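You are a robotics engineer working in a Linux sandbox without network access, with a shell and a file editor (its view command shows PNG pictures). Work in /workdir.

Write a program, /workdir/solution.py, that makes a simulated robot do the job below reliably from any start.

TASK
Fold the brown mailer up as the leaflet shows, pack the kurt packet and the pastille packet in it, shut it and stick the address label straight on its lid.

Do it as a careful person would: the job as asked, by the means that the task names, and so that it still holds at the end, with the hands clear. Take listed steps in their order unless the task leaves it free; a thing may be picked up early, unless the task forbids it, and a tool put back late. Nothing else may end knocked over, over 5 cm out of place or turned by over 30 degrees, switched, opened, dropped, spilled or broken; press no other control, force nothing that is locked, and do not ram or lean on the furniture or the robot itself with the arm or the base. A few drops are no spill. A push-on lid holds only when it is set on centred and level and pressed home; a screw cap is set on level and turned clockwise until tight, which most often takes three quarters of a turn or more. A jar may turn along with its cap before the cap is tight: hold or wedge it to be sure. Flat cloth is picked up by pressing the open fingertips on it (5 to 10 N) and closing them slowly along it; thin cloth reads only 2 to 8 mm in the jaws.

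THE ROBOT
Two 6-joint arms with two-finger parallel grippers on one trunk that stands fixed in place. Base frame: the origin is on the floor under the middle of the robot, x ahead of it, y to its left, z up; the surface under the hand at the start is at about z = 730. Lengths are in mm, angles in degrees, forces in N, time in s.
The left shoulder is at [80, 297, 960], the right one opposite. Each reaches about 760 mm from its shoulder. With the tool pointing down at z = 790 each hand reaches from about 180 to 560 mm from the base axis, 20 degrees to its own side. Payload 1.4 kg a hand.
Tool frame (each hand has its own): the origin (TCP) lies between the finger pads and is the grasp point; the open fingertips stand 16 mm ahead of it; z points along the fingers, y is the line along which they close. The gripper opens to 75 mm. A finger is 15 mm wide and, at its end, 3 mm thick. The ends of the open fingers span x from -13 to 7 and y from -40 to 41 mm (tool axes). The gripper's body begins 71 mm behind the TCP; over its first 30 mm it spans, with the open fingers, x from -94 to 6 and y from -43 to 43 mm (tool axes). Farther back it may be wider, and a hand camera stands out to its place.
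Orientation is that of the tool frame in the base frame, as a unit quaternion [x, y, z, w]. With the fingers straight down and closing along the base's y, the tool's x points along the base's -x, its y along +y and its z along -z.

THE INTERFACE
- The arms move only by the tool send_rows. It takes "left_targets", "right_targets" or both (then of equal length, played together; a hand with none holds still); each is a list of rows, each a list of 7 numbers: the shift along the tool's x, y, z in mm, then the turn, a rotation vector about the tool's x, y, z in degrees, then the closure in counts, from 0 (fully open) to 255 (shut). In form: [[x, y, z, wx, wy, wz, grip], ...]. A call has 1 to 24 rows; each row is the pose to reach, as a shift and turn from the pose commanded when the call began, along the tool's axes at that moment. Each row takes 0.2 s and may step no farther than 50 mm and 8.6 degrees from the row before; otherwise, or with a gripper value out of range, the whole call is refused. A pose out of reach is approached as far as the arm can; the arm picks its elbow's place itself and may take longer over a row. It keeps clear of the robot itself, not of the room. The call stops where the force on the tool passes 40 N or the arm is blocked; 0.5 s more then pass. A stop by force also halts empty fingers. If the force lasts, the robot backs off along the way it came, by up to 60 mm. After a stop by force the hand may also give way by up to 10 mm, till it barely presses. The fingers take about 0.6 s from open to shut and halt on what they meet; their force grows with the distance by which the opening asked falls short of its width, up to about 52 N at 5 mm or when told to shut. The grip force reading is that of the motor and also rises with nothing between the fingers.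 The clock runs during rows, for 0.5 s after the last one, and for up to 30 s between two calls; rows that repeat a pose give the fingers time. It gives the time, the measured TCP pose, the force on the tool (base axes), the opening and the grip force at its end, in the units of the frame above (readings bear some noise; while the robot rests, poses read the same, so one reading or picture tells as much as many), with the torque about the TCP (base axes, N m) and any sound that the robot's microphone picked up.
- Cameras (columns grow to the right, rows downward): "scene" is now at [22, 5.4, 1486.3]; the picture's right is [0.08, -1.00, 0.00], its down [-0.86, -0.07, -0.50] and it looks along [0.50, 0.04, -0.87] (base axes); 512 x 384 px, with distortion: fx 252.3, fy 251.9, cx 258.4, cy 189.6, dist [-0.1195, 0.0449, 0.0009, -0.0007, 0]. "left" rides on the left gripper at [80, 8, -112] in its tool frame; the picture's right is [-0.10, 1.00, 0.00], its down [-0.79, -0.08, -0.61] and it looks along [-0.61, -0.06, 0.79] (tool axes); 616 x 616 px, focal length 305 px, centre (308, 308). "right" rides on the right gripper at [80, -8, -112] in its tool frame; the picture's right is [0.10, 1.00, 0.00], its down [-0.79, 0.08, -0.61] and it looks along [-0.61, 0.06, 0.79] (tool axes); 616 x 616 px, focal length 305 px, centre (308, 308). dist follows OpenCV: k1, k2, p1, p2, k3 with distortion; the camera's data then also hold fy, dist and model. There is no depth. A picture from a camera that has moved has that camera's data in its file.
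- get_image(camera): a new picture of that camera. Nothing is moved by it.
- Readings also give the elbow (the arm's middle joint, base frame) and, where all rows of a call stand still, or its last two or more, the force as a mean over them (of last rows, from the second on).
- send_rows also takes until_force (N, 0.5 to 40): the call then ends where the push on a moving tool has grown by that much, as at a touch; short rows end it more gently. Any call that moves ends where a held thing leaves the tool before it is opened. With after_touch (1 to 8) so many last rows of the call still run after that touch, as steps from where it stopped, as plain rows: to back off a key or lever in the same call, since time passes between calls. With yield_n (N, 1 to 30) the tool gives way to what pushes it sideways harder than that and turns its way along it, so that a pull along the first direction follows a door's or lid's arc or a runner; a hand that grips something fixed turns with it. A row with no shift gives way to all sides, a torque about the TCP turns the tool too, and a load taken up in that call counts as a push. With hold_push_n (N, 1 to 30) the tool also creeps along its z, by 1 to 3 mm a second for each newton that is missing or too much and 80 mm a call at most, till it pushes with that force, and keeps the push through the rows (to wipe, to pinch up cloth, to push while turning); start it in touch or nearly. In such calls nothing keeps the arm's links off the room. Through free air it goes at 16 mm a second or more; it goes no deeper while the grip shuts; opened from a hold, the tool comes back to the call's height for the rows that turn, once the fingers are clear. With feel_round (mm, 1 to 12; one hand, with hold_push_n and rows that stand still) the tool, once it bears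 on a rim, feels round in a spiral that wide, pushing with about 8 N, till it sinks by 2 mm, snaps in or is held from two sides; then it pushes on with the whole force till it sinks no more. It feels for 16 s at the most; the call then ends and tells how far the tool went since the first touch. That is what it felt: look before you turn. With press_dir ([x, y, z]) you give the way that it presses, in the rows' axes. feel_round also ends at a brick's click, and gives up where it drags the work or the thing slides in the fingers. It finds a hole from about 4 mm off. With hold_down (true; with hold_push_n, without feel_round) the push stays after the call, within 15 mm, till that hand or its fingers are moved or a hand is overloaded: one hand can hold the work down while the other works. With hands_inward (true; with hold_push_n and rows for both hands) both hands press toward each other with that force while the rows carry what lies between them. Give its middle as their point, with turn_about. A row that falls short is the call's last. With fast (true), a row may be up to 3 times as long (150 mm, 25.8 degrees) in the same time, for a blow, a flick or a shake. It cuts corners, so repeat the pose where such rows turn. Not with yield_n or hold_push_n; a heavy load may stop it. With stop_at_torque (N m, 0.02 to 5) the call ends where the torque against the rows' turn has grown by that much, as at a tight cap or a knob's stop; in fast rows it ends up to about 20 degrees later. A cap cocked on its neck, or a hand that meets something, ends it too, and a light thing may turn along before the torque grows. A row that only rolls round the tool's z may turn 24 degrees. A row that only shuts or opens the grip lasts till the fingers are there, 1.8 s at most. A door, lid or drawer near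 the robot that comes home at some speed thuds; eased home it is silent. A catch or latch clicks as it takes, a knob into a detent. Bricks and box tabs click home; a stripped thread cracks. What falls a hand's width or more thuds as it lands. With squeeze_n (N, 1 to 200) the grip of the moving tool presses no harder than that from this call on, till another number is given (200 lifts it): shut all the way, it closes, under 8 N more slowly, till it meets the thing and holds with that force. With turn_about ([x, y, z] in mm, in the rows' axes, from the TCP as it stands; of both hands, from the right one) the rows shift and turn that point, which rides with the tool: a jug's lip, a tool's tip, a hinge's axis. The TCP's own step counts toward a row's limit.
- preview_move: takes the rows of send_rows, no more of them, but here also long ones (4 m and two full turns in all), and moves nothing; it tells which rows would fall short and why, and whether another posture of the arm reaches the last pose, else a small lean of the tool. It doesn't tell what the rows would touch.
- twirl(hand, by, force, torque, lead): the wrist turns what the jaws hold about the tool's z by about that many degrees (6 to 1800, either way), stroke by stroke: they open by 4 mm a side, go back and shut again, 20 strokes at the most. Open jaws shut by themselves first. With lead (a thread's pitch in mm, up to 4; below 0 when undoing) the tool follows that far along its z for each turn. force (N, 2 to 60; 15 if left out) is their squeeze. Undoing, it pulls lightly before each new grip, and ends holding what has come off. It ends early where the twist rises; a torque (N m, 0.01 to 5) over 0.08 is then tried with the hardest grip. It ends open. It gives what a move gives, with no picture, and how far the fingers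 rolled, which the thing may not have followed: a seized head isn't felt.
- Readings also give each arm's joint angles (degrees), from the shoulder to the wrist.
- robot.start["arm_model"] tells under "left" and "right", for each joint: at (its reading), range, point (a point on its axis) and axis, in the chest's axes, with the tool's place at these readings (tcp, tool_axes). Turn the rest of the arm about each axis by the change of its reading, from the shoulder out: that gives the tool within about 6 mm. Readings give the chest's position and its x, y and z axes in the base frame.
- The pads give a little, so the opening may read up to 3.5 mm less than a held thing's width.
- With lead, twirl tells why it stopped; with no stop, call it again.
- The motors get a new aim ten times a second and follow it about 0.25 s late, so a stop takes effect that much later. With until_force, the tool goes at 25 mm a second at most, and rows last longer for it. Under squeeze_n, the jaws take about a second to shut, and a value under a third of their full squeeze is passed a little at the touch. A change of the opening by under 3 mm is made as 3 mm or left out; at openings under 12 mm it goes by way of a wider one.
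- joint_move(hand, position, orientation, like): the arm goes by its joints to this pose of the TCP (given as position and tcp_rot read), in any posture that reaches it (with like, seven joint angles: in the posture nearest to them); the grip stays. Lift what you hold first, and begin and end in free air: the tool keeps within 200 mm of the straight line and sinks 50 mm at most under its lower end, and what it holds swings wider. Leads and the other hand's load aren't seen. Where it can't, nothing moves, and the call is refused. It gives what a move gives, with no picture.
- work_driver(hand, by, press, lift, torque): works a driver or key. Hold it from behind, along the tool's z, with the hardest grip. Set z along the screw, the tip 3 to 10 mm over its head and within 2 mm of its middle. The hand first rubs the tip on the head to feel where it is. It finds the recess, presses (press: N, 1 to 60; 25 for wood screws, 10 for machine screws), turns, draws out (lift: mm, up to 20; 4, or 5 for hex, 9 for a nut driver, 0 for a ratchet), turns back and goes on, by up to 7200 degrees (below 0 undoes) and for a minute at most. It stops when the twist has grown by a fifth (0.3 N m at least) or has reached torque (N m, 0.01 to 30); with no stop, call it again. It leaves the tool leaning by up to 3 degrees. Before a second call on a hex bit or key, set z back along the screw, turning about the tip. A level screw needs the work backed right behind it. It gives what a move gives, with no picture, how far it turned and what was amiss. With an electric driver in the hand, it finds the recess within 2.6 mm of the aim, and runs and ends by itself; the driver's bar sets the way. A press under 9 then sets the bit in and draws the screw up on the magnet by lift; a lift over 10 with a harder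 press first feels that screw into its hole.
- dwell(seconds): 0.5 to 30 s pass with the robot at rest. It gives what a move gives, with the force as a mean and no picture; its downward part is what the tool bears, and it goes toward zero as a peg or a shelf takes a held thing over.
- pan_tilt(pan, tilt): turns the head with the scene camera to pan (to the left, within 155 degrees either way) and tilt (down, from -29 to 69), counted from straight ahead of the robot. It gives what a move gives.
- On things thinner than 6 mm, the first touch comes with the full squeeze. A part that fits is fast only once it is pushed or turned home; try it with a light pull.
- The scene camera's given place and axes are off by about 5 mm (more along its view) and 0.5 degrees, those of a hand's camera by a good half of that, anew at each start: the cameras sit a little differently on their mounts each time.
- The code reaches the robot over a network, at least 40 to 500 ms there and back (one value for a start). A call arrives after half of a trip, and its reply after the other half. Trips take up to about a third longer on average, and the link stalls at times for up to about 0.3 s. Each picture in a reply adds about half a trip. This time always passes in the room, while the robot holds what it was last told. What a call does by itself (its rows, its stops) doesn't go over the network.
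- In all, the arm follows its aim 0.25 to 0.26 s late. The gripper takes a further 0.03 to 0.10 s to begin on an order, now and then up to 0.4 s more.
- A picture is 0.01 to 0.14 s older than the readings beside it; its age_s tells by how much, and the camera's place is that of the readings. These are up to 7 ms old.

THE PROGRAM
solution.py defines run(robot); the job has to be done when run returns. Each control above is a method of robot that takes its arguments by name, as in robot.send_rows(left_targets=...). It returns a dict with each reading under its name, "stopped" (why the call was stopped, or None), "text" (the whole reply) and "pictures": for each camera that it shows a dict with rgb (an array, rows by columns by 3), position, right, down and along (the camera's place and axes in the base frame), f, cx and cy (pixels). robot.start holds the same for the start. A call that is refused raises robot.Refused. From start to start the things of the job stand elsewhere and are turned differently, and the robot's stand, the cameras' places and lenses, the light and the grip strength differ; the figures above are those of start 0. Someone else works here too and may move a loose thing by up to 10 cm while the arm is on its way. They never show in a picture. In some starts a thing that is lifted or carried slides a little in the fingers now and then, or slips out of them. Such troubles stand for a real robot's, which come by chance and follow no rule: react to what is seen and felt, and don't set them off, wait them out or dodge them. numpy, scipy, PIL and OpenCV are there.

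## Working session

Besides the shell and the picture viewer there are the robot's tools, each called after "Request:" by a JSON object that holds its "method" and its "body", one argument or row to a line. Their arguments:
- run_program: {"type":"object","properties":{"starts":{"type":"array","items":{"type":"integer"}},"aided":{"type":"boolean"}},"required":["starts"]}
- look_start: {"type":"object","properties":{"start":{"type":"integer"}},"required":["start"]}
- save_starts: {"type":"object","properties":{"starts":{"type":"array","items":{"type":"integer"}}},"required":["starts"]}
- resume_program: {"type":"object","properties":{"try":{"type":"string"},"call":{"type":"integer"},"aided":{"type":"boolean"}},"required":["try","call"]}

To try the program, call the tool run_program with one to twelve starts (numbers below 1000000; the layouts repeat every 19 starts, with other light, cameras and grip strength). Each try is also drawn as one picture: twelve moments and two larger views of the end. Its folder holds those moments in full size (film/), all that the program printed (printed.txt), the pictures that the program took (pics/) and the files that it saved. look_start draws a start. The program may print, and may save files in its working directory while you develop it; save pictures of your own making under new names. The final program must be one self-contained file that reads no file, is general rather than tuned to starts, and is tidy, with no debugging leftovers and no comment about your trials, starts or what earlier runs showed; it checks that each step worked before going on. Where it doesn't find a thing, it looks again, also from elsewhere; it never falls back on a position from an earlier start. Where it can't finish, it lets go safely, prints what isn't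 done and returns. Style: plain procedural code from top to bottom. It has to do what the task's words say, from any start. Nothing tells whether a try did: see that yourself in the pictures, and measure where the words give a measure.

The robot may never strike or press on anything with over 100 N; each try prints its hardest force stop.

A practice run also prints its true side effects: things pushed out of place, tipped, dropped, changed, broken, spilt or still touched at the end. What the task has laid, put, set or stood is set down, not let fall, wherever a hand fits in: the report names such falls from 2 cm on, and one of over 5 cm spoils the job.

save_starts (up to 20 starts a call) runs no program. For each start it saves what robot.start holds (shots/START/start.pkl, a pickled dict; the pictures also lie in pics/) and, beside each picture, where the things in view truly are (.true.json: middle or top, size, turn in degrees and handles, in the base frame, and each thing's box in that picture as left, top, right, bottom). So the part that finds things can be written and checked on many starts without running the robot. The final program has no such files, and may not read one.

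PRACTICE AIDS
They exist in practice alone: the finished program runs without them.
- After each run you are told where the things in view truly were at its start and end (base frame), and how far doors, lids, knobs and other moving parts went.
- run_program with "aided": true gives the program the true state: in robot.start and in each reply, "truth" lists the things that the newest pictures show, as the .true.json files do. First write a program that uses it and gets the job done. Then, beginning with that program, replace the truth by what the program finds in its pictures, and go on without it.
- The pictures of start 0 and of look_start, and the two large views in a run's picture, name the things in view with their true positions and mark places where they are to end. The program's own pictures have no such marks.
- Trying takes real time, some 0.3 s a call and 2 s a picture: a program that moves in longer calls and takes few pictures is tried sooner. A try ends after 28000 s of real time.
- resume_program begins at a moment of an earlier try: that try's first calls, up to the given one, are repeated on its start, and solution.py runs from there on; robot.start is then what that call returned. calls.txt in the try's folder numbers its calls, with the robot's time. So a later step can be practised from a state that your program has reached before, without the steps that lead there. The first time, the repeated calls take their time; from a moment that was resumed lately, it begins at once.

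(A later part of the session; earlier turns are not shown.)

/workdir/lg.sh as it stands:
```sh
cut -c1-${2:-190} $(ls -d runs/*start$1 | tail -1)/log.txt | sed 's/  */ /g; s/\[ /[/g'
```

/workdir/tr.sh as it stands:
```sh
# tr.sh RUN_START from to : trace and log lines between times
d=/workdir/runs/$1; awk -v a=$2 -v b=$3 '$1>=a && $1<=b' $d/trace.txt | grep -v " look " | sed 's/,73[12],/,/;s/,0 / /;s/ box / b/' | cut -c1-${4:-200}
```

```bash
cd /workdir; cat src/h_pack.py src/i_label.py
```

```text
# ---------------------------------------------------------------- packing and shutting

def packet_grip(name):
    """The best grip across a packet's width, a little short of its middle, and the room that it has."""
    packet, other = S.things[name], S.things[PACKETS[1 - PACKETS.index(name)]]
    near = np.vstack([laid(outline(S.box), place_of(S.box)), laid(np.mgrid[-25:26:25, -50:51:20].reshape(2, -1).T, np.r_[other.top[:2], other.yaw])])
    fingers = laid(np.mgrid[-45:46:90, -30:31:15].reshape(2, -1).T, np.r_[packet.top[:2], packet.yaw])
    grips = []
    for heading in packet.yaw + vec(90, -90):
        for angle in (25, 12):
            R = lean(heading, angle)
            p = touching(np.r_[packet.top[:2] + 10 * vec(cos(heading), sin(heading)), TABLE + 3], R)
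            grips.append((p, R, min(15, cKDTree(near).query(fingers)[0].min() - 20, *(room('left', p + z * UP, R, 75) for z in (10, 90)))))
    return max(grips, key=lambda grip: grip[2])


def take_packet(name):
    """Grips a packet and lifts it, first sliding it to where there is room for that; False if it isn't held then."""
    size = LOOKS[name].width
    seek(name, 'left')
    for _ in range(3):
        p, R, spare = packet_grip(name)
        if spare > 0:
            break
        shove(name, parking_spot(name, laid(outline(S.box, [(x, y) for x in (-150, -200) for y in (-60, 0, 60)]), place_of(S.box)), True)[0])
    fly({'left': route('left', p + 40 * UP, R, opening=75, over=TABLE + 100)})
    move({'left': [way(p + 15 * UP, R), way(p, R, step=8, hold=1), way(p, R, opening=0, hold=5)]}, squeeze_n=25)
    say('  grip', width('left'), p, S.last['left_gripper_force'])
    move({'left': [way(p + 10 * UP, R), way(p + 95 * UP, R, hold=1)]})
    return abs(width('left') - size) < 7


def put_packet(name, x):
    """Sets the held packet down on the mailer's floor; False if it was lost on the way."""
    R, size = lean(S.box['yaw'] - 90, np.degrees(np.arccos(-stay('left').R[2, 2]))), LOOKS[name].width
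    p = touching(at(x, -4, CARD + 3), R)
    move({'left': route('left', at(-210, -35, 100), R)[:-1] + [way(at(x, -20, 100), R, step=40), way(at(x, -9, 85), R, hold=1)]})
    move({'left': [way(at(x, -4, 60), R, step=15), way(p + 8 * UP, R, step=15), way(p, R, step=4), way(p, R, -3 * UP, hold=1)]})
    held = abs(width('left') - size) < 7;say('  at release', width('left'))
    move({'left': [way(p, R, opening=size + 8, hold=2), way(p + 30 * UP, R, step=15), way(at(x, -20, 115), R, hold=1)]}, squeeze_n=200)
    return held


def redness_inside():
    """The redness over the mailer's floor, beyond that of the table, in squares of 4 mm."""
    view, spots = take_view('scene'), np.insert(np.mgrid[-80:81:4, -35:56:4].reshape(2, -1).T, 2, 23, axis=1)
    return sample(view.red, pixels(view, camera_pose(view), on_panel('base', spots))) - table_colour(view)[0]


def lies_outside(name):
    packet = find_thing(take_view('scene'), name)
    return packet is not None and np.linalg.norm((packet.top - at(0, 0, 0))[:2]) > 110


def pack_both():
    """Lays the packets side by side in the mailer; the pale one and the red one must then show on its brown floor."""
    square_up(PACKING_PLACE)
    floor = np.median(redness_inside())
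    for name, x, change in zip(PACKETS, (-29, 33), (-0.33, 0.45)):
        for _ in range(5):
            if name in S.handled:
                break
            set_down = False
            try:
                if take_packet(name):
                    set_down = put_packet(name, x)
                else:
                    move({'left': stay('left', opening=75, hold=2)}, squeeze_n=200)
            except Stopped:
                recover()
            fly({'left': [way(at(-200, -40, 130), stay('left').R, step=60)]})
            look()
            area = 16 * ((redness_inside() - floor) / change > 1).sum();say('  area', name, area, set_down, truth().get(name))
            if area > 2200 and (set_down or area > 3400 and not lies_outside(name)):
                S.things[name] = SimpleNamespace(top=at(x, 6, CARD + LOOKS[name].height), yaw=S.box['yaw'])
                S.handled.add(name)
        if name not in S.handled:
            raise GiveUp('the %s is not in the mailer' % name)


def on_flap(name, p, toward, camera, **angles):
    """A pinch at this point of a panel, with the fingers along one way in the panel and the camera to another."""
    T = frames({**S.box, **angles})[name]
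    return apply(T, (*p, CARD / 2)), T[:3, :3] @ tool(toward, np.cross(toward, camera))


def on_wing(h, wing, lid, clear=0.0, down=0.0, **more):
    s = ACROSS[h]
    p, R = on_flap(h + ' wing', (s * 127, 208), vec(-s * sin(37), -cos(37), 0), vec(s, 0, 0), lid=lid, **{h + ' wing': wing})
    return way(p - clear * R[:, 2], R, -down * UP, swing=8.3, **more)


def leave_wing(h, lid):
    last = on_wing(h, 84, lid - 8, 50)
    return [on_wing(h, 84, lid, down=2), on_wing(h, 84, lid, opening=24, hold=2), on_wing(h, 86, lid - 3, 28), last,
            way(last.p + along(60 * ACROSS[h], 0, 20), last.R)]


def fold_wings():
    """Pinches both wings of the lid, turns them in and lowers the lid till they are between the side walls."""
    start, bent = S.box['lid'], {h: min(S.box[h + ' wing'], 70) for h in SIDE}
    first = {h: on_wing(h, bent[h], start) for h in SIDE}
    fly({h: route(h, w.p + along(55 * ACROSS[h] * cos(bent[h]), -55 * sin(bent[h]), 10), w.R, opening=50) for h, w in first.items()})
    move({h: [on_wing(h, bent[h], start, hold=1), on_wing(h, bent[h], start, opening=0, hold=3)] for h in SIDE})
    for h in SIDE:
        check_grip(h, CARD)
    move({h: [on_wing(h, a, 0, down=1.5) for a in np.linspace(bent[h] + 4, 94, 14)] + [on_wing(h, 94, 0, down=2, hold=1)] for h in SIDE})
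    move({h: [on_wing(h, 94, a, down=np.interp(a, (0, 25), (2, 4))) for a in (4, 9, 14, 19, 24, 29, 34, 38, 42, 42)] for h in SIDE})
    S.box.update({'lid': 42, 'left wing': 88, 'right wing': 88})


def by_tuck(skew, tuck, lid=42, clear=0.0, force=(0, 0, 0), **more):
    """The right hand's pinch on its end of the tuck."""
    p, R = on_flap('tuck', (62, 284), vec(-sin(skew), -cos(skew), 0), vec(-1, 0, 0), lid=lid, tuck=tuck)
    return way(p - clear * R[:, 2], R, along(*force), swing=8.3, **more)


def take_tuck(skew, tuck, lid):
    first = by_tuck(skew, tuck, lid, 70)
    fly({'right': route('right', first.p, first.R, opening=70)})
    move({'right': [by_tuck(skew, tuck, lid, 30), by_tuck(skew, tuck, lid, hold=1), by_tuck(skew, tuck, lid, opening=0, hold=3)]})
    check_grip('right', CARD)


def leave_tuck(skew, tuck, lid):
    return [by_tuck(skew, tuck, lid), by_tuck(skew, tuck, lid, opening=45, hold=2), by_tuck(skew, tuck, lid, 70)]


def bend_tuck():
    """The right hand goes over from its wing to the tuck, bends it as far as the wrist goes and draws the lid down by it."""
    def farthest(skew):
        return next(a for a in range(0, 71, 2) if a == 70 or margin_of('right', by_tuck(skew, a, 38)) < 4)

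    skew = max(range(56, 79, 2), key=farthest)
    most = farthest(skew);say('  most',most,skew)
    move({'right': leave_wing('right', 42), 'left': [on_wing('left', 90, 42, down=4), on_wing('left', 87, 42, down=6)]})
    take_tuck(skew, 0, 42)
    move({'left': leave_wing('left', 42), 'right': [by_tuck(skew, 0, force=(0, 0, -1.5))]})
    ways = [by_tuck(skew, a, np.interp(a, (0, 30), (42, 38)), force=(0, min(a / 30, 0.7), -0.7)) for a in np.r_[np.linspace(4, most, 9), most, most]]
    ways += [by_tuck(skew, tuck, lid, force=(0, 0, -down))
             for tuck, lid, down in ((most - 10, 40, 1), (36, 45, 2), (29, 51, 2.5), (22, 57, 3), (17, 61, 3), (17, 61, 3), (21, 55, 1), (23, 47, 0))]
    move({'right': ways + leave_tuck(skew, 22, 43)})


def upright(h, forward, aside):
    """A tool that closes from the mailer's front to its back; its top leans to the front and to its own side."""
    return turn(along(forward, 0, 0)) @ lean(S.box['yaw'] + 90 + 90 * SIDE[h], aside)


def behind_lid(push=0.0, clear=0.0):
    """The left hand's shut fingertips against the back wall, under the lid's hinge."""
    R = upright('left', 0, 48) @ rz(-40)
    return way(pushing(at(-2 * clear, 68 + min(0.7 * clear, 14), 48 + 0.8 * clear), R, along(0, -1, 0)), R, push * along(0, -1, -0.4), point=TIP)


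def backed(approach, ways, leaving):
    """The right hand goes these ways at the tuck while the left hand keeps the mailer from sliding back."""
    first, aside = approach[0], behind_lid(clear=65)
    fly({'right': route('right', first.p, first.R, opening=first.opening or 0, point=first.point, over=first.p[2]),
         'left': route('left', aside.p, aside.R, opening=0)})
    move({'left': [behind_lid(clear=gap) for gap in (50, 35, 20, 10, 4, 0)], 'right': approach});S.trace=6*(start_no()%2)*(len(ways)>20);S.both=1
    move({'right': ways, 'left': [behind_lid(max(0, 0.85 * w.force @ along(0, 1, 0))) for w in ways]}, snaps=3);S.trace=0;both('done');S.both=0
    move({'right': leaving, 'left': [behind_lid(clear=gap) for gap in (8, 20, 35, 50, 65)]});both('left')


def curl_tuck():
    """The sloping back of the fingers bends the tuck far under."""
    def on_edge(tuck, push=0.0, clear=0.0):
        slope = np.interp(S.box['lid'] + tuck, (105, 130, 165), (42, 35, 20))
        R, normal = turn(along(42 - slope, 0, 0)) @ turn(along(0, 12, 0)) @ rz(S.box['yaw'] + 90) @ DOWN, along(0, cos(slope), -sin(slope))
        back = np.interp(tuck, (20, 50, 124), (20, 25, 19))
        return way(on_panel('tuck', (3, 308, 0), tuck=tuck) - clear * normal, R, push * normal, point=(-9 - 0.81 * back, 0, 16 - back))

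    start = min(S.box['tuck'], 25)
    steps = [(25, 1), (32, 3.5), (40, 5.2), (48, 6.5), (56, 6.8), (65, 5.8), (75, 4.8), (85, 4.2), (95, 3.9), (105, 3.8), (115, 3.9),
             (124, 4), (124, 4), (124, 4), (110, 2.3), (92, 1), (74, 0), (60, 0)]
    backed([on_edge(start, clear=clear) for clear in (36, 30, 18, 9, 3, 0)], [on_edge(*step) for step in steps],
           [on_edge(55, clear=12), on_edge(45, clear=35)])


def tuck_in():
    """One finger keeps the tuck bent under while the other lowers the lid, till the tuck is behind the front wall."""
    lid_rests, tuck_rests = S.box['lid'], min(S.box['tuck'], 62)

    def astride(lid, tuck, press=0.0, clear=0.0):
        T = frames({**S.box, 'lid': lid, 'tuck': tuck})
        front, back = apply(T['tuck'], (2, 293, -clear)), apply(T['lid'], (2, 214, 0))
        span = back - front
        R = upright('right', max(22, np.degrees(np.arctan2(span[2], span @ along(0, 1, 0)))), 18)
        closing = R[:, 1] * np.sign(R[:, 1] @ span)
        opening = min(72, span @ closing + np.interp(tuck, (70, 105), (10, 0)))
        push = np.clip(0.08 * (tuck - tuck_rests), 0, 4.5)
        return way(front + closing * opening / 2, R, push * T['tuck'][:3, 2] + press * T['lid'][:3, 2], opening=opening, point=TIP, swing=8.3)

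    def on_lid(forward, opening, push=0.0, press=0.0, clear=0.0):
        T, R = frames({**S.box, 'lid': 75})['lid'], upright('right', forward, 18)
        return way(apply(T, (2, 212, -clear)), R, along(0, push, 0) + press * T[:3, 2],
                   opening=opening, point=finger(R, along(0, 1, 0), opening), swing=8.3)

    high = np.clip(lid_rests + 12, 45, 52)
    ways = [astride(np.interp(a, (tuck_rests, 90), (lid_rests, high)), a, max(0, a - 90) / 12) for a in np.linspace(tuck_rests + 4, 108, 7)]
    ways += [astride(lid, 113, press) for lid, press in ((high + 1, 2.5), (54, 3.3), (57, 4), (60, 4.8), (63, 5.6), (66, 6.3), (69, 7), (72, 7.3), *[(74, 7.5)] * 3)]
    first = astride(lid_rests, tuck_rests, clear=12)
    backed([way(first.p - gap * first.R[:, 2], first.R, opening=first.opening, point=TIP) for gap in (45, 30, 15, 5, 0)] + [astride(lid_rests, tuck_rests)],
           ways + [on_lid(*step) for step in ((37, 49, 3.5, 6), (29, 49, 2.3, 4.7), (21, 49, 1, 3.7), (14, 53, 0, 3.2), *[(14, 62, 0, 3.2)] * 2)],
           [on_lid(14, 62, clear=clear) for clear in (0, 15, 40, 65)])


def press_home():
    """The left hand's shut fingertips press on the middle of the lid."""
    def on_lid(lid, down=0.0, clear=0.0):
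        T, R = frames({**S.box, 'lid': lid})['lid'], upright('left', 0, 38)
        return way(pushing(apply(T, (-8, 189, -clear)), R, T[:3, 2]), R, -down * UP, point=TIP)

    start = min(S.box['lid'], 75)
    above = on_lid(start, clear=30)
    fly({'left': route('left', above.p, above.R, opening=0, over=above.p[2]) + [on_lid(start, clear=10)], 'right': ready('right')})
    move({'left': [on_lid(start, 1), on_lid(start + 2, 4)] + [on_lid(*step) for step in ((78, 7), (82, 9), (86, 10), (90, 11), *[(90, 13)] * 4)]})
    move({'left': unpin('left', 70)})
    fly({'left': ready('left')})


# ---------------------------------------------------------------- the label

FREE = 79  # so much of the label's length stands out of the pinch


def on_label(T, grip, y, z, slope, opening=0.0, pull=0.0, **more):
    """A pinch for the near end of a label that lies at T; its lower fingertip is at (y, z), and the fingers slope so."""
    M = T[:3, :3] @ rx(-slope)
    R = tool(M @ vec(-sin(grip.skew), cos(grip.skew), 0), grip.camera * M[:, 2])
    return way(apply(T, (0, y, z)), R, -pull * T[:3, 1], opening=opening, point=(-1, -grip.camera * opening / 2, 16), swing=8.3, **more)


def scoop(T, grip):
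    """Ways that bring the lower finger up under the label's overhang and shut the other on it."""
    y, z, a = -50 + 14 * cos(grip.slope), -14 * sin(grip.slope), grip.slope
    ways = [on_label(T, grip, y - gap * sin(a) - back, z - gap * cos(a), a, 66) for gap, back in ((16, 18), (16, 0), (8, 0), (0, 0))]
    ways += [on_label(T, grip, y + 6 * sin(a), z + 6 * cos(a), a, 56)]
    return ways + [on_label(T, grip, -35, 3, a, opening) for opening in (44, 32, 20, 10, 0, 0, 0)]


def peel(T, grip):
    return [on_label(T, grip, -35 + 0.5 * s, 3 + 0.87 * s, np.interp(s, (0, 40), (grip.slope, 60))) for s in (6, 16, 26, 36, 46, 58, 70, 82, 96, 112, 130, 130, 130)]


def spare_for(w):
    q = joints_for('right', w.p, w.R, w.point)
    return min(4 * (joint_margin(q) - 3), gap_to_stand('right', balls('right', q, w.opening)) - 8)


def label_grip(T, lid):
    """The flattest and straightest pinch that the right hand can make both at the feeder and on the lid."""
    def cost(grip):
        spare = min(map(spare_for, scoop(T, grip)[::3] + peel(T, grip)[::4] + [on_label(lid, grip, -36, 4, 32, 10), on_label(lid, grip, -5, 70, 50)]))
        return grip.slope + 0.3 * abs(grip.skew) + 4 * max(0, 5 - spare)

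    return min((SimpleNamespace(camera=camera, skew=skew, slope=slope)
                for camera in (1, -1) for skew in range(-20, 46, 5) for slope in range(30, 76, 5)), key=cost)


def take_label():
    """Pinches the label's overhang and peels it off the feeder."""
    label = seek('label', 'right')
    T = pose(label.top, rz(label.yaw))
    grip = label_grip(T, lid_top());say('  label', label.top, label.yaw, grip, truth().get('address label'))
    ways = scoop(T, grip)
    fly({'right': route('right', ways[0].p + 60 * UP, ways[0].R, opening=66, point=ways[0].point, over=TABLE + 150)})
    move({'right': [way(ways[0].p + 20 * UP, ways[0].R)] + ways[:1] * 2});lab('before')
    move({'right': ways[1:5]+ways[4:5]});lab('scooped')
    move({'right': ways[5:]});lab('pinched')
    move({'right': peel(T, grip)});lab('peeled')
    return grip


def lay_label(grip):
    """Sets the label's far end on the lid and lays it down; the left hand holds it there while the pinch lets go."""
    def swung_down(angle, above=0.0, **more):
        return on_label(lid, grip, 50 - FREE * cos(angle), FREE * sin(angle) + above, 32, **more)

    def dab(y, press=6):
        return pin(apply(lid, (0, y, 0)), pressing, press)

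    lid = lid_top()
    pressing, first, near = upright('left', 0, 30), swung_down(37, 35), 50 - FREE
    fly({'right': route('right', first.p, first.R, point=first.point, over=lid[2, 3] + 125) + [way(first.p, first.R, hold=2)],
         'left': route('left', apply(lid, (-75, 30, 75)), upright('left', 8, 12), opening=0)});lab('over')
    move({'right': [swung_down(37, above) for above in (20, 10, 5, 2, 2)], 'left': [way(apply(lid, (-60, 40, 60)), pressing)]})
    move({'right': [swung_down(a, 3) for a in (31, 24, 17, 10, 4)] + [swung_down(0, 4, pull=0.5, hold=1)]});lab('laid')
    move({'left': [way(apply(lid, (-10, 38, 30)), pressing)] + dab(38) + [way(apply(lid, (0, 38, 12)), pressing)] + dab(16)
          + [way(apply(lid, (0, 16, 12)), pressing)] + dab(-6, 8)})
    move({'right': [on_label(lid, grip, near, 4, 32, opening) for opening in (8, 14, 14)]
          + [on_label(lid, grip, near - y, 4, 32, 14) for y in (7, 15, 25, 40)] + [on_label(lid, grip, near - 75, 40, 32, 14)]});lab('left go')
    move({'left': unpin('left', 15) + dab(-35) + unpin_from(dab(-35)[-1])})


def press_label():
    """Dabs the label down along both of its sides."""
    R, lid = lean(S.box['yaw'] - 90, 15), lid_top()
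    fly({'left': route('left', apply(lid, (0, 40, 30)), R, opening=52, over=TABLE + 120)})
    ways = []
    for y in (40, 20, 0, -20, -40):
        down = pin(apply(lid, (0, y - 6, 0)), R, 10)
        ways += down + unpin_from(down[-1], 14)
    move({'left': ways + [way(ways[-1].p + 50 * UP, R)]})


def unpin_from(pressed, rise=60):
    return [way(pressed.p, pressed.R, pressed.force / 3), way(pressed.p + 10 * UP, pressed.R), way(pressed.p + rise * UP, pressed.R)]


def lid_top():
    return pose(at(0, 1.7, 66), rz(S.box['yaw']))


def label_shows():
    """Whether the middle of the lid is much paler than its sides."""
    view = take_view('scene')
    middle, sides = (np.nanmedian(sample(view.red, pixels(view, camera_pose(view), apply(lid_top(), [(x, y, 0) for x in xs for y in range(-40, 41, 5)]))))
                     for xs in (range(-25, 26, 5), (-75, -70, -65, 65, 70, 75)));say('  label shows',middle,sides)
    return middle < sides - 0.25
```

```bash
cd /workdir; for s in 251 254 255 256 258 259; do echo "== $s"; sh lg.sh $s 220 | grep -i "LAB end"; done; cat src/dev.py | sed -n 1,177p | cut -c1-220
```

```text
== 251
 LAB end t686.3 [456.0, 57.0, 794.0] -86.0 2 on box [-3. 3. 64.] 1 tip [168. -510. 983.] [-2. 0. -2.] w14.0 f [-3. 6. -6.] feeder [416.0, -395.0, 767.0] lid90.0 [453.4 54.3 -86.6]
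== 254
 LAB end t622.3 [459.0, 58.0, 794.0] -83.0 2 on box [-4. 2. 64.] 1 tip [167. -510. 984.] [-3. 0. -1.] w13.6 f [-2. 6. -5.] feeder [346.0, -328.0, 767.0] lid90.0 [457.3 54.2 -84.5]
== 255
 LAB end t680.9 [465.0, 47.0, 794.0] -93.0 2 on box [-3. 1. 64.] 0 tip [168. -510. 984.] [-2. 0. -1.] w14.1 f [-3. 5. -5.] feeder [478.0, -544.0, 767.0] lid90.0 [464.1 43.9 -93.4]
== 256
 LAB end t622.9 [471.0, 39.0, 794.0] -92.0 2 on box [4. 5. 64.] 1 tip [168. -509. 986.] [-2. 1. 1.] w13.8 f [-3. 5. -4.] feeder None lid90.0 [465.9 43.3 -92.9]
== 258
 LAB end t631.0 [451.0, 62.0, 794.0] -82.0 2 on box [-8. -1. 64.] 2 tip [170. -510. 983.] [0. -0. -2.] w14.4 f [-2. 5. -4.] feeder [341.0, -375.0, 767.0] lid90.0 [452.5 54.2 -84.3]
== 259
 LAB end t668.1 [463.0, 48.0, 802.0] -84.0 6 on box [10. 4. 72.] 1 tip [167. -509. 987.] [-3. 1. 2.] w14.3 f [-3. 5. -4.] feeder [447.0, -311.0, 767.0] lid90.0 [457.7 57.8 -84.6]

# ---- development helpers
import os,re,pickle,time
np.set_printoptions(precision=1,suppress=True,linewidth=220)
def say(*a):
    open('log.txt','a').write(' '.join(str(x) for x in a)+'\n')
def note(r):
    extra=[l for l in r['text'].split('\n') if l.strip() and not l.startswith(('time_s','left_','right_','chest','head','stops so','left joints allow','right joints allow'))]
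    if extra: say('  TEXT',r['time_s'],[e[:230] for e in extra])
    if r.get('sound') or r.get('sounds'): say('  SOUND',r.get('sound'),r.get('sounds'))
    if 'truth' in r: S.truth=r['truth']
    record(r)
def start_no():
    m=re.search(r'start(\d+)',os.getcwd());return int(m.group(1)) if m else None
def truth(): return {t['name'].replace('brown mailer ',''):t for t in getattr(S,'truth',None) or S.robot.start.get('truth',[])}
def snap(c):
    r=S.robot.get_image(camera=c)
    if 'truth' in r: S.truth=r['truth']
    return r['pictures'][c]
def M(*p): return apply(S.M,p)
def Md(*d): return S.M[:3,:3]@np.array(d,float)
def true_frame():
    m=truth()['brown mailer'];S.M=pose([m['centre'][0],m['centre'][1],730],rz(m['yaw']))
SHORT={'front wall':'F','back wall':'B','lid':'lid','tuck flap':'tuck'}
for _s in('left','right'):
    for _a,_b in(('front ear','fe'),('back ear','be'),('outer wall','o'),('wall top','t'),('inner wall','i'),('lid wing','w')): SHORT[_s+' '+_a]=_b+_s[0].upper()
def angles(): return {SHORT.get(k,k):round(v['now']) for k,v in truth().items() if abs(v.get('now',0))>1}
def rep(h,tag=''):
    m=truth().get('brown mailer',{})
    say(tag,h[0],'t',S.last['time_s'],'at',apply(inverse(S.M),where(h)),'dq',true_joints(h)-S.arm[h].aim,'F',S.M[:3,:3].T@S.last[h+'_ft_force'],'w',width(h),m.get('centre'),m.get('yaw'),m.get('tilt'),str(angles()).replac
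def checkpoint(name):
    d={k:v for k,v in vars(S).items() if k not in('robot','views','rounds','overview','fits','found','rec')};d['last']={k:v for k,v in S.last.items() if k!='pictures'}
    pickle.dump(d,open(f'/workdir/ck/{start_no()}_{S.last["time_s"]:.1f}.pkl','wb'));say('CHECKPOINT',name,S.last['time_s'])
def restore(robot):
    import glob
    t=robot.start['time_s']
    if t<0.5: return False
    fs=glob.glob(f'/workdir/ck/{start_no()}_*.pkl');f=min(fs,key=lambda f:(round(abs(float(f.rsplit('_',1)[1][:-4])-t),1),-os.path.getmtime(f)))
    vars(S).update(pickle.load(open(f,'rb')));S.robot=robot;say('RESTORED',f,t);return True
LONG={'front wall':'front','back wall':'back','lid':'lid','tuck flap':'tuck'}
for _s in('left','right'):
    for _a,_b in(('front ear','front ear'),('back ear','back ear'),('outer wall','outer'),('wall top','top'),('inner wall','inner'),('lid wing','wing')): LONG[_s+' '+_a]=_s+' '+_b
def true_box():
    t=truth();b=dict(getattr(S,'box',None) or flat_blank(0,0,0));m=t.get('brown mailer')
    if m: b.update(x=m['centre'][0],y=m['centre'][1],yaw=m['yaw'])
    b.update({LONG[k]:v['now'] for k,v in t.items() if k in LONG});return b
def draw_fit(view,box,camera=None,size=400):
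    camera=camera_pose(view) if camera is None else camera;im=view.rgb.copy();k=3 if view.name=='scene' else 1
    if hasattr(view,'kind'): im[view.kind==0]=im[view.kind==0]//2+[0,0,70]
    e=find_edges(view,camera,box,3) if hasattr(view,'kind') else None
    im=cv2.resize(im,None,fx=k,fy=k,interpolation=cv2.INTER_CUBIC)
    for T,slab in zip(frames(box).values(),SLABS): cv2.polylines(im,[np.rint(((pixels(view,camera,apply(T,slab.mean(0)))+.5)*k-.5).clip(-4000,4000)).astype(np.int32)],True,(255,255,0),1)
    if e:
        for p in e.uv: cv2.circle(im,tuple(np.rint((p+.5)*k-.5).astype(int).tolist()),2,(0,255,0),-1)
    if k==3:
        u,v=((pixels(view,camera,vec(box['x']+30,box['y'],760)))*3).astype(int);u=np.clip(u,308,1228);v=np.clip(v,308,844);im=im[v-308:v+308,u-308:u+308]
    else: im=im[::-1,::-1]
    return cv2.resize(im,(size,size),interpolation=cv2.INTER_AREA)
def sheet(ims,path,cols=4):
    ims=list(ims)+[ims[0]*0]*(-len(ims)%cols);cv2.imwrite(path,np.vstack([np.hstack(ims[i:i+cols]) for i in range(0,len(ims),cols)])[...,::-1])
def seen(views,spread,share):
    t=true_box();S.nlook=getattr(S,'nlook',0)+1
    say('  LOOK',S.nlook,'t%.0f'%S.last['time_s'],'share %.2f'%share,' '.join('%s %.0f(%.0f)'%(n,S.box[n],t[n]) for n in spread))
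    sheet([draw_fit(v,S.box) for v in views],'look%02d.jpg'%S.nlook,len(views))
    pickle.dump(([SimpleNamespace(**{k:x for k,x in vars(v).items() if k not in('red','light','kind')}) for v in views],S.err,S.mount,S.box,t,spread),open('look%02d.pkl'%S.nlook,'wb'))
_move=move
def rel(h): return apply(inverse(frames(S.box)['base']),where(h))
def brief(tag=''):
    m=truth().get('brown mailer',{});B=inverse(frames(S.box)['base'])
    if getattr(S,'slip',0) and m:
        TB=inverse(frames(true_box())['base']);say('    ',tag,*['%s on%s off%s F%s'%(h[0],apply(TB,where(h)).round().astype(int),(where(h)-stay(h).p).round().astype(int),np.round(S.last[h+'_ft_force']).astype(int)) for h
    say('   ',tag,'t%.1f'%S.last['time_s'],*['%s aim%s off%s w%.0f'%(h[0],apply(B,stay(h).p).round().astype(int),(B[:3,:3]@(where(h)-stay(h).p)).round().astype(int),width(h))+(' f%s'%(B[:3,:3]@S.last[h+'_ft_force']).roun
def move(ways,**o):
    k=getattr(S,'trace',0);S.moved=list(ways)
    if not k or o.get('until_force'): return _move(ways,**o)
    ways={h:[SimpleNamespace(**{**vars(w),'hold':0}) for w in(W if isinstance(W,list) else[W]) for _ in range(w.hold+1)] for h,W in ways.items()}
    for i in range(0,max(map(len,ways.values())),k):
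        try: _move({h:W[i:i+k] for h,W in ways.items() if W[i:i+k]},**o)
        finally: both('') if getattr(S,'both',0) else brief('row%d'%(i+k))
def get_picture(name): return snap(name)

def friction_reading(h,q):
    T,P,axes=chain(h,q);J=np.linalg.inv(np.hstack([np.cross(axes,T[:3,3]-P)/1000,axes]))[:3]*STIFFNESS*np.radians(PLAY)
    return np.linalg.norm(J@np.array(np.meshgrid(*[[-1,1]]*6)).reshape(6,-1),axis=0).max()
def card_points(box):
    out=[];names=[]
    for (n,p),T in zip(PANELS.items(),frames(box).values()):
        lo,hi=p.outline.min(0),p.outline.max(0);g=np.mgrid[lo[0]:hi[0]:4,lo[1]:hi[1]:4].reshape(2,-1).T
        g=np.array([q for q in g if cv2.pointPolygonTest(p.outline.astype(np.float32),tuple(map(float,q)),False)>=0])
        out.append(apply(T,np.insert(g,2,1.5,axis=1)));names+=[n]*len(g)
    return np.vstack(out),names
def graze(routes,tag,least=6,first=0):
    if not hasattr(S,'box'): return
    P,names=card_points(S.box);tree=cKDTree(P);bodies={}
    for h,W in routes.items():
        worst=(99,);prev=S.arm[h]
        for i,arm in enumerate(plan_rows(h,W if isinstance(W,list) else [W])):
            for t in(.5,1):
                B=balls(h,prev.aim+(arm.aim-prev.aim)*t,arm.opening)[first:];d,k=tree.query(B[:,:3]);d=d-B[:,3];j=d.argmin()
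                g=gap_to_stand(h,balls(h,prev.aim+(arm.aim-prev.aim)*t,arm.opening))-8
                if g<worst[0]: worst=(round(g),'row',i,'stand')
                if d[j]<worst[0]: worst=(round(d[j]),'row',i,'ball',int(j+first),names[k[j]])
            prev=arm
        f=sys._getframe(1)
        while f.f_code.co_name in('move','go','fly'): f=f.f_back
        if worst[0]<least: say('  GRAZE',tag,'t%.0f'%S.last['time_s'],h,f.f_code.co_name,place_of(S.box),*worst)
if 'mock' in os.getcwd():
    _fly=fly;_go=go
    def fly(routes): graze(routes,'fly');_fly(routes)
    def go(ways,**o):
        if not o.get('fast'): graze(ways,'move',4,6)
        for h,W in ways.items():
            rows=plan_rows(h,W if isinstance(W,list) else [W]);w=max((friction_reading(h,a.aim),i) for i,a in enumerate(rows))
            f=sys._getframe(1)
            while f.f_code.co_name in('move','go','fly'): f=f.f_back
            if w[0]>24: say('  GRAZE friction t%.0f'%S.last['time_s'],'fly' if o.get('fast') else 'move',h,round(w[0]),rows[w[1]].aim.round(),f.f_code.co_name)
        r=_go(ways,**o);g=gap_between(*[balls(h,S.arm[h].aim,S.arm[h].opening) for h in SIDE])
        if g<15: say('  GRAZE arms t%.0f'%S.last['time_s'],round(g),*[rel(h).round() for h in SIDE])
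        return r

def fine(h,tag):
    b=true_box();B=inverse(frames(b)['base']);tip=apply(B@frames(b)[h+' inner'],(ACROSS[h]*231.5,33,1.5));z=B[:3,:3]@tool_pose(h,true_joints(h))[:3,2]
    say('    ',tag,h[0],'t%.1f'%S.last['time_s'],'o%.1f t%.1f i%.1f F%.1f B%.1f'%tuple(b[n] for n in(h+' outer',h+' top',h+' inner','front','back')),'tab x%.1f z%.1f'%(abs(tip[0]),tip[2]),'tip',apply(B,where(h)).round().
def both(tag):
    b=true_box();B=inverse(frames(b)['base'])
    say('    ',tag,'t%.1f'%S.last['time_s'],'B%.1f lid%.1f tuck%.1f wL%.1f wR%.1f'%tuple(b[n] for n in('back','lid','tuck','left wing','right wing')),'box',place_of(b),truth().get('brown mailer',{}).get('centre',[0]*3)[2

def lab(tag):
    if 'mock' in os.getcwd(): return
    if tag not in('pinched','peeled','over','laid','left go','end'): return
    V=[take_view(n) for n in(('left','scene') if tag in('over','laid') else ('right','scene') if tag in('pinched','peeled') else ('scene',) if tag=='left go' else ('left','right','scene'))]
    pickle.dump(([SimpleNamespace(**{k:x for k,x in vars(v).items() if k not in('red','light','kind')}) for v in V],S.err,S.mount,S.box,truth(),None),open('lab_%s.pkl'%tag,'wb'))
    t=truth().get('address label',{});b=true_box();B=inverse(frames(b)['base']);f=truth().get('label feeder',{})
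    say('    LAB',tag,'t%.1f'%S.last['time_s'],t.get('centre'),t.get('yaw'),t.get('tilt'),'on box',apply(B,t.get('centre',[0,0,0])).round(),'%.0f'%wrap(t.get('yaw',0)-b['yaw']),'tip',where('right').round(),(where('right'
def profile(tag):
    if 'mock' in os.getcwd(): return
    views=[take_view(n) for n in('scene','left','right')];b,sh=fit_mailer(views,S.box,{'x':5,'y':5,'yaw':3,'lid':8,'tuck':15});t=true_box()
    say('    PROFILE',tag,'share %.2f'%sh,*['%s %.0f(%.0f)'%(n,b[n],t[n]) for n in('x','y','yaw','lid','tuck')])

import sys
def set_gauge():
    if truth().get('brown mailer'): S.gauge=frames(true_box())['base']@inverse(frames(S.box)['base']);say('gauge',place_of(S.box),place_of(true_box()))
def record(r):
    S.rec=r
_go0=go
def go(ways,**o):
    ok=_go0(ways,**o);m=truth().get('brown mailer')
    if not m or not hasattr(S,'box') or not S.box: return ok
    f=sys._getframe(1)
    while f.f_code.co_name in('move','go','fly'): f=f.f_back
    B=inverse(frames(true_box())['base'])@getattr(S,'gauge',np.eye(4));old=getattr(S,'old_angles',{});A={**old,**{SHORT[k]:round(v['now']) for k,v in truth().items() if k in SHORT}};S.old_angles=A
    I=lambda v:','.join('%d'%round(x) for x in v)
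    open('trace.txt','a').write('%.1f %s%s %s box %s,%d,%d %s\n'%(S.last['time_s'],f.f_code.co_name,'' if ok else ' STOP',' '.join('%s %s o%s f%s w%d'%(h[0].upper(),I(apply(B,where(h))),I(B[:3,:3]@(where(h)-stay(h).p)),I
    return ok
def hand_points(h,q,opening):
    T=tool_pose(h,q);y=opening/2+3
    P=[(x,v,z) for x in(-94,-44,6) for v in(-43,0,43) for z in(-71,-101)]+[(x,s*y,16) for x in(-9,7) for s in(1,-1)]+[(x,s*(y+8),-30) for x in(-45,7) for s in(1,-1)]
    B=balls(h,q,opening)[10:]
    return np.vstack([apply(T,P),B[:,:3]-B[:,3:]*UP])
if 'mock' in os.getcwd():
    _go2=go
    def go(ways,**o):
        f=sys._getframe(1)
        while f.f_code.co_name in('move','go','fly'): f=f.f_back
        L=getattr(S,'things',{}).get('label')
        if L is not None and 'right' in ways and f.f_code.co_name not in('take_label','peel','scoop'):
            W=ways['right'];prev=S.arm['right'];P=[]
            for a in plan_rows('right',W if isinstance(W,list) else[W]):
                P+=[hand_points('right',prev.aim+(a.aim-prev.aim)*t,a.opening) for t in(.33,.67,1)];prev=a
            P=np.vstack(P);Q=(P-L.top)@rz(L.yaw)
            d=np.linalg.norm(np.maximum(np.maximum(vec(-60,-26,-75)-Q,Q-vec(60,92,0)),0),axis=1);k=d.argmin()
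            if d[k]<22: say('  GRAZE feeder t%.0f'%S.last['time_s'],f.f_code.co_name,'gap',round(d[k]),'at',apply(inverse(frames(S.box)['base']),P[k]).round())
        return _go2(ways,**o)

_recover=recover
def recover():
    S.trace=0;S.both=0;_recover()
```

```bash
cd /workdir; sh lg.sh 259 250 | grep -v "beyond reach" | tail -32; ls runs/ | grep 074; ls runs/074_start259 | head -60
```

```text
 LOOK 22 t552 share 0.95 x 447(443) y 53(49) yaw -87(-87)
 done t562.7 B90.9 lid40.5 tuck54.5 wL87.4 wR87.2 box [451. 48. -85.] 731.0 0 r[-8 -74 150] off[-3 4 5] rot[2 1 0] f[5 -9 -1] w0.0/0.0 g39 dq [0.1 -1. 0.6 -1.7 0.6 0.2]
 left t565.0 B90.9 lid40.4 tuck53.6 wL87.4 wR87.2 box [450. 48. -85.] 731.0 0 r[-3 -108 181] off[3 -3 -2] rot[0 0 0] f[-4 7 0] w0.0/0.0 g40 dq [0. -0.3 1. -0. 0.1 0.4]
 LOOK 23 t566 share 0.90 x 453(450) y 53(48) yaw -85(-85) lid 42(40) tuck 58(54)
 t575.1 B91.0 lid51.6 tuck97.6 wL88.1 wR88.1 box [450. 48. -85.] 731.0 0 r[0 -26 118] off[2 -2 1] rot[0 0 0] f[0 -3 7] w54.3/53.9 g1 dq [-0.1 -0.2 -0.1 0.8 0.2 0.2]
 TEXT 577.4 ['stopped in row 6 (right hand): the held thing left the tool; the commanded pose is now the measured one']
 t578.2 B91.2 lid70.3 tuck104.0 wL88.6 wR88.5 box [450. 48. -85.] 731.0 0 r[-1 -34 85] off[1 -7 -9] rot[-2 -1 1] f[-6 5 2] w45.8/46.2 g3 dq [-0. 0.7 0.4 1.1 -1.4 -0.2]
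 t580.1 B91.2 lid78.3 tuck100.8 wL88.8 wR88.7 box [449. 47. -84.] 731.0 0 r[-2 -37 73] off[2 -8 -2] rot[-2 -1 1] f[1 -4 15] w44.9/46.2 g0 dq [0.3 -0.5 -0.2 3.6 -0.7 0.3]
 t581.9 B91.1 lid79.2 tuck98.8 wL88.8 wR88.8 box [449. 47. -85.] 731.0 0 r[-4 -15 83] off[0 -4 -6] rot[0 0 0] f[-2 3 0] w61.9/62.0 g1 dq [0.4 0.4 0.8 -0.5 -0. 0.7]
 done t581.9 B91.1 lid79.2 tuck98.8 wL88.8 wR88.8 box [449. 47. -85.] 731.0 0 r[-4 -15 83] off[0 -4 -6] rot[0 0 0] f[-2 3 0] w61.9/62.0 g1 dq [0.4 0.4 0.8 -0.5 -0. 0.7]
 left t584.2 B91.1 lid79.2 tuck98.8 wL88.8 wR88.8 box [449. 47. -85.] 731.0 0 r[-4 8 152] off[-1 1 0] rot[0 0 0] f[-2 1 -3] w61.7/62.0 g0 dq [-0.2 0.3 -0.7 0.4 -0.5 -0.3]
 LOOK 24 t585 share 0.88 x 452(449) y 50(47) yaw -84(-85) lid 81(79) tuck 96(99)
 LOOK 25 t597 share 0.97 x 452(452) y 50(50) yaw -85(-85) lid 84(83) tuck 96(96)
CHECKPOINT shut 600.8
 {tL79, tR90, wL89, wR89, oL90, oR90, iL100, lid83, tuck96, F90, B91}
 label shows 0.91967446 0.90404105
 found label [423. -323. 805.] -64.0 0.96 [[418.0, -326.0, 805.0], -64.0]
 label [423. -323. 805.] -64.0 namespace(camera=1, skew=35, slope=30) {'name': 'address label', 'centre': [418.0, -326.0, 805.0], 'size': [76.0, 100.0, 0.0], 'yaw': -64.0, 'tilt': 0, 'foot_top_z': [804.0, 806.0]}
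 LAB pinched t616.1 [420.0, -324.0, 813.0] -64.0 1 on box [367. -60. 83.] 21 tip [392. -335. 814.] [0. 3. 6.] w0.3 f [1. 2. 5.] feeder [447.0, -311.0, 767.0] lid82.8 [448. 47. -85.]
 LAB peeled t619.7 [459.0, -311.0, 884.0] -65.0 66 on box [360. -27. 154.] 20 tip [450. -310. 918.] [-0. -0. -3.] w0.3 f [-1. -1. -4.] feeder [447.0, -311.0, 767.0] lid82.8 [451.7 50.5 -84.5]
 LOOK 26 t621 share 0.95 x 452(452) y 51(51) yaw -84(-84)
 LAB over t625.5 [463.0, 43.0, 851.0] -84.0 42 on box [10. 10. 121.] -0 tip [439. 48. 876.] [-2. -3. -3.] w0.3 f [1. -1. 4.] feeder [447.0, -311.0, 767.0] lid82.8 [451.7 51.4 -83.8]
 LAB laid t629.5 [468.0, 47.0, 813.0] -85.0 16 on box [6. 16. 83.] -1 tip [435. 51. 821.] [11. 3. 21.] w0.3 f [-5. -6. 11.] feeder [447.0, -311.0, 767.0] lid83.2 [451.7 51.4 -83.8]
 LAB left go t639.8 [464.0, 49.0, 804.0] -84.0 6 on box [4. 12. 74.] -0 tip [349. 40. 839.] [-1. -0. 3.] w14.3 f [3. 2. -6.] feeder [447.0, -311.0, 767.0] lid82.7 [451.7 51.4 -83.8]
 LOOK 27 t648 share 0.83 x 458(458) y 58(58) yaw -85(-85)
 label shows 0.19723813 0.9025812
CHECKPOINT label 665.0
 {lid83, tuck96, F89, tR90, tL79, wR89, wL89, iL100, B91, oR90, oL90}
 LAB end t668.1 [463.0, 48.0, 802.0] -84.0 6 on box [10. 4. 72.] 1 tip [167. -509. 987.] [-3. 1. 2.] w14.3 f [-3. 5. -4.] feeder [447.0, -311.0, 767.0] lid90.0 [457.7 57.8 -84.6]
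 label shows 0.19025892 0.90990555
CHECKPOINT clear 668.1
 {}
074_start251
074_start253
074_start254
074_start255
074_start256
074_start258
074_start259
074_start262
074_start264
074_start267
074_start271
074_start276
calls.txt
film
film.png
lab_end.pkl
lab_laid.pkl
lab_left go.pkl
lab_over.pkl
lab_peeled.pkl
lab_pinched.pkl
log.txt
look01.jpg
look01.pkl
look02.jpg
look02.pkl
look03.jpg
look03.pkl
look04.jpg
look04.pkl
look05.jpg
look05.pkl
look06.jpg
look06.pkl
look07.jpg
look07.pkl
look08.jpg
look08.pkl
look09.jpg
look09.pkl
look10.jpg
look10.pkl
look11.jpg
look11.pkl
look12.jpg
look12.pkl
look13.jpg
look13.pkl
look14.jpg
look14.pkl
look15.jpg
look15.pkl
look16.jpg
look16.pkl
look17.jpg
look17.pkl
look18.jpg
look18.pkl
look19.jpg
look19.pkl
look20.jpg
look20.pkl
look21.jpg
look21.pkl
look22.jpg
look22.pkl
look23.jpg
look23.pkl
look24.jpg
look24.pkl
look25.jpg
look25.pkl
```

```bash
cd /workdir; for s in 251 254 255 256 258 259; do echo "== $s"; sh lg.sh $s 330 | grep -i "area\|at release\|grip "; done; sh tr.sh 074_start259 455 600 170
```

```text
== 251
 grip 54.8 [423.2 400.9 735. ] 23.8
 at release 54.8
 area kurt packet 5440 True {'name': 'kurt packet', 'centre': [458.0, 62.0, 743.0], 'size': [55.0, 100.0, 21.0], 'yaw': 89.0, 'tilt': 0, 'foot_top_z': [733.0, 754.0]}
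 grip 47.5 [549.7 366.2 735. ] 25.1
 at release 47.5
 area pastille packet 5888 True {'name': 'pastille packet', 'centre': [461.0, 1.0, 742.0], 'size': [48.0, 105.0, 18.0], 'yaw': -91.0, 'tilt': 0, 'foot_top_z': [733.0, 751.0]}
== 254
 grip 0.0 [326.8 381.1 735. ] 38.4
 area kurt packet 640 False {'name': 'kurt packet', 'centre': [341.0, 454.0, 740.0], 'size': [55.0, 100.0, 21.0], 'yaw': 137.0, 'tilt': 0, 'foot_top_z': [730.0, 751.0]}
 grip 54.7 [337.2 443.7 735. ] 22.5
 at release 54.7
 area kurt packet 5536 True {'name': 'kurt packet', 'centre': [475.0, 72.0, 743.0], 'size': [55.0, 100.0, 21.0], 'yaw': 90.0, 'tilt': 0, 'foot_top_z': [733.0, 754.0]}
 grip 47.6 [463.6 408.4 735. ] 24.3
 at release 47.6
 area pastille packet 3984 True {'name': 'pastille packet', 'centre': [472.0, 10.0, 742.0], 'size': [48.0, 105.0, 18.0], 'yaw': -89.0, 'tilt': 0, 'foot_top_z': [733.0, 751.0]}
== 255
 grip 54.7 [430. 399. 735.] 23.0
 at release 54.7
 area kurt packet 5856 True {'name': 'kurt packet', 'centre': [463.0, 65.0, 743.0], 'size': [55.0, 100.0, 21.0], 'yaw': 90.0, 'tilt': 0, 'foot_top_z': [733.0, 754.0]}
 grip 47.7 [551. 323.2 735. ] 21.8
 at release 47.7
 area pastille packet 4384 True {'name': 'pastille packet', 'centre': [461.0, 3.0, 742.0], 'size': [48.0, 105.0, 18.0], 'yaw': 91.0, 'tilt': 0, 'foot_top_z': [733.0, 751.0]}
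== 256
 grip 54.7 [442. 402.7 735. ] 24.4
 at release 54.7
 area kurt packet 5904 True {'name': 'kurt packet', 'centre': [470.0, 64.0, 743.0], 'size': [55.0, 100.0, 21.0], 'yaw': -92.0, 'tilt': 0, 'foot_top_z': [733.0, 754.0]}
 grip 47.4 [576.4 332.7 735. ] 25.0
 at release 47.4
 area pastille packet 4416 True {'name': 'pastille packet', 'centre': [463.0, -1.0, 742.0], 'size': [48.0, 105.0, 18.0], 'yaw': -92.0, 'tilt': 0, 'foot_top_z': [733.0, 751.0]}
== 258
 grip 54.8 [326. 417. 735.] 23.0
 at release 54.8
 area kurt packet 5968 True {'name': 'kurt packet', 'centre': [467.0, 68.0, 743.0], 'size': [55.0, 100.0, 21.0], 'yaw': -89.0, 'tilt': 0, 'foot_top_z': [733.0, 754.0]}
 grip 47.8 [517. 379.7 735. ] 24.3
 at release 47.6
 area pastille packet 5328 True {'name': 'pastille packet', 'centre': [462.0, 7.0, 742.0], 'size': [48.0, 105.0, 18.0], 'yaw': 92.0, 'tilt': 0, 'foot_top_z': [733.0, 751.0]}
== 259
 grip 54.7 [357.5 519.9 735. ] 21.7
 at release 54.7
 area kurt packet 5360 True {'name': 'kurt packet', 'centre': [464.0, 62.0, 743.0], 'size': [55.0, 100.0, 21.0], 'yaw': 89.0, 'tilt': 0, 'foot_top_z': [733.0, 754.0]}
 grip 47.7 [475.1 426.5 735. ] 27.5
 at release 47.7
 area pastille packet 5056 True {'name': 'pastille packet', 'centre': [458.0, 0.0, 742.0], 'size': [48.0, 105.0, 18.0], 'yaw': -90.0, 'tilt': 0, 'foot_top_z': [733.0, 751.0]}
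456.5 lock_right_side L -202,-37,152 o-2,0,2 f0,-8,-2 w35 R 201,-37,153 o0,1,3 f2,-9,-1 w24 b465,36,-90 
462.9 hover L -498,-89,126 o-3,-4,5 f7,-10,-1 w74 b465,36,-90 
467.2 take_packet L -472,-121,38 o8,-9,-7 f1,1,2 w74 b465,36,-90 
471.2 take_packet L -478,-112,4 o1,0,-1 f2,0,4 w54 b465,36,-90 
472.9 take_packet L -478,-110,103 o1,1,3 f0,-1,-5 w54 b465,36,-90 
476.9 put_packet L -26,-16,83 o2,-4,-2 f-4,-8,-1 w54 b465,36,-90 
479.3 put_packet L -26,-10,7 o2,-4 f0,-1,7 w54 b465,36,-90,0 
481.8 put_packet L -26,-21,120 o2,1,5 f-1,0,-3 w62 b465,36,-90 
483.1 pack_both L -205,-43,136 o-6,0,6 f3,7,1 w62 b465,36,-90 
487.8 hover L -388,33,123 o0,0,5 f4,-14,-2 w74 b465,36,-90 
491.9 take_packet L -383,-3,40 o3,-9,-5 f2,1,2 w74 b465,36,-90 
496.3 take_packet L -385,7,3 o0,1,-2 f2,-1,4 w47 b465,36,-90 
497.9 take_packet L -385,7,100 o1,2 f0,1,-5 w47 b465,36,-90,0 
501.4 put_packet L 38,-14,77 o4,-2,-8 f-6,-9,-1 w47 b465,36,-90 
503.8 put_packet L 36,-13,7 o2,-6,-1 f-2,-3,6 w47 b465,36,-90 
506.4 put_packet L 35,-22,118 o0,1,3 f-1,0,-4 w55 b465,36,-90 
507.9 pack_both L -203,-42,133 o-4,0,3 f1,7,1 w55 b465,36,-90 
512.5 fold_wings L -182,66,158 o-3,1,2 f2,-15,-3 w49 R 185,64,159 o1,0,3 f0,-15,-3 w50 b465,36,-90 
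514.9 fold_wings L -123,68,141 o2,0,-4 f0,8,-1 w2 R 126,66,148 o-3,0,2 f4,-16 w2 b463,36,-90,0 wL-1
518.8 fold_wings L -85,30,143 o-1,1,-3 f-6,-7 w2 R 83,25,149 o-2,2,3 f6,-7,0 w2 b463,34,-88,0 lid-2 wL92 wR95
521.4 fold_wings L -84,-13,100 o-1,-2,1 f2,1,6 w2 R 84,-19,102 o0,-1,3 f0,-2,8 w2 b459,35,-88 lid42 tR90 wL91 wR96
524.1 bend_tuck R 153,-50,157 o-4,2,9 f-4,3,-2 w24 L -87,-13,100 o-1,-2,1 f3,-1,9 w2 b455,37,-90 B90 lid41 wL87 wR87
527.3 take_tuck R 129,-46,201 o-1,2,-2 f-2,-5,2 w70 b455,37,-90 
530.3 take_tuck R 63,-36,180 o-3,-1,-3 f2,-2,2 w2 b458,38,733,-89,1 F90 tuck-2
532.8 bend_tuck L -151,-51,154 o-2,3,6 f3,3,-2 w24 R 65,-33,181 o-2,0,-2 f-1,-1,3 w2 b457,39,-90 lid40 tuck0
539.6 bend_tuck R 133,-64,185 o0,2,2 f-3,4,-6 w45 b459,39,-91 tuck15
545.4 slide_between L -142,-43,45 o0,-9,-3 f-1,1,2 w0 R 147,-41,45 o3,-9,-4 f2,1,2 w0 b459,39,-91 B91
549.2 slide_between L -146,-27,52 o-1,6,3 f1,-1,-4 w0 R 141,-37,50 o0,2,2 f-3,6,-3 w0 b443,49,-87 
551.3 slide_between L -202,-33,150 o0,-2 f2,-9,-2 w0 R 197,-38,150 o-1,1,0 f0,-9,-2 w0 b443,49,-87,0 
555.6 backed R 1,-96,216 o-2,-2,3 f8,-9,-4 w0 L -133,83,97 o-1,-1 f0,-13,1 w0 b443,49,-87,0 
558.1 backed L 0,71,53 o2,1,8 f1,7 w0 R 1,-66,192 o-3,1,3 f6,-10,-2 w0 b443,49,-87,0 
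562.7 backed R -4,-80,150 o-3,4,5 f5,-9,-1 w0 L 0,68,50 o1,6,5 f0,6,-1 w0 b451,48,-85 tuck54
565.0 backed R 1,-114,181 o3,-3,-2 f-4,7 w0 L -131,82,90 o0,1,-7 f1,2,-4 w0 b450,48,-85,0 
570.8 backed R 17,-48,215 o2,2,-2 f-7,8,2 w60 L -133,82,91 o1,-1,-5 f0,14,-1 w0 b450,48,-85 
573.3 backed L -6,68,49 o-2,-1,4 f0,3,3 w0 R 4,-29,168 o2,1,2 f0,0,4 w63 b450,48,-85 tuck57
575.1 backed R 4,-32,118 o2,-2,1 f0,-3,7 w54 L -4,69,47 o-1,-1,2 f-3,-2,5 w0 b450,48,-85 lid52 tuck98 wL88 wR88
578.2 backed R 3,-40,85 o1,-7,-9 f-6,5,2 w45 L -4,68,46 o-1,-1,1 f-3,-7,4 w0 b450,48,-85 lid70 tuck104 wL89
580.1 backed R 2,-43,73 o2,-8,-2 f1,-4,15 w44 L -4,69,45 o-1,-2 f-3,-3,4 w0 b449,47,-84,0 F91 lid78 tL79 tuck101 wR89
581.9 backed R 0,-21,83 o0,-4,-6 f-2,3 w61 L -5,68,43 o-1,-3,-1 f-2,-6,3 w0 b449,47,-85,0 F90 lid79 tuck99
584.2 backed R 0,2,152 o-1,1 f-2,1,-3 w61 L -135,85,90 o0,1,-7 f1,0,-4 w0 b449,47,-85,0 
589.5 press_home L -8,5,94 o3,-3,-1 f1,1,3 w0 R 207,-35,148 o5,-5,-2 f0,4 w61 b449,47,-85,0 
592.1 press_home L -15,-2,73 o-4,-4,5 f-2,-2,20 w0 b448,47,-85 iL100 lid83 tuck96
593.8 press_home L -8,10,147 o3,8,8 f-1,1,-2 w0 b448,47,-85 
596.2 press_home L -197,-34,149 o1,-1,-1 f0,9,-1 w0 b448,47,-85 
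```

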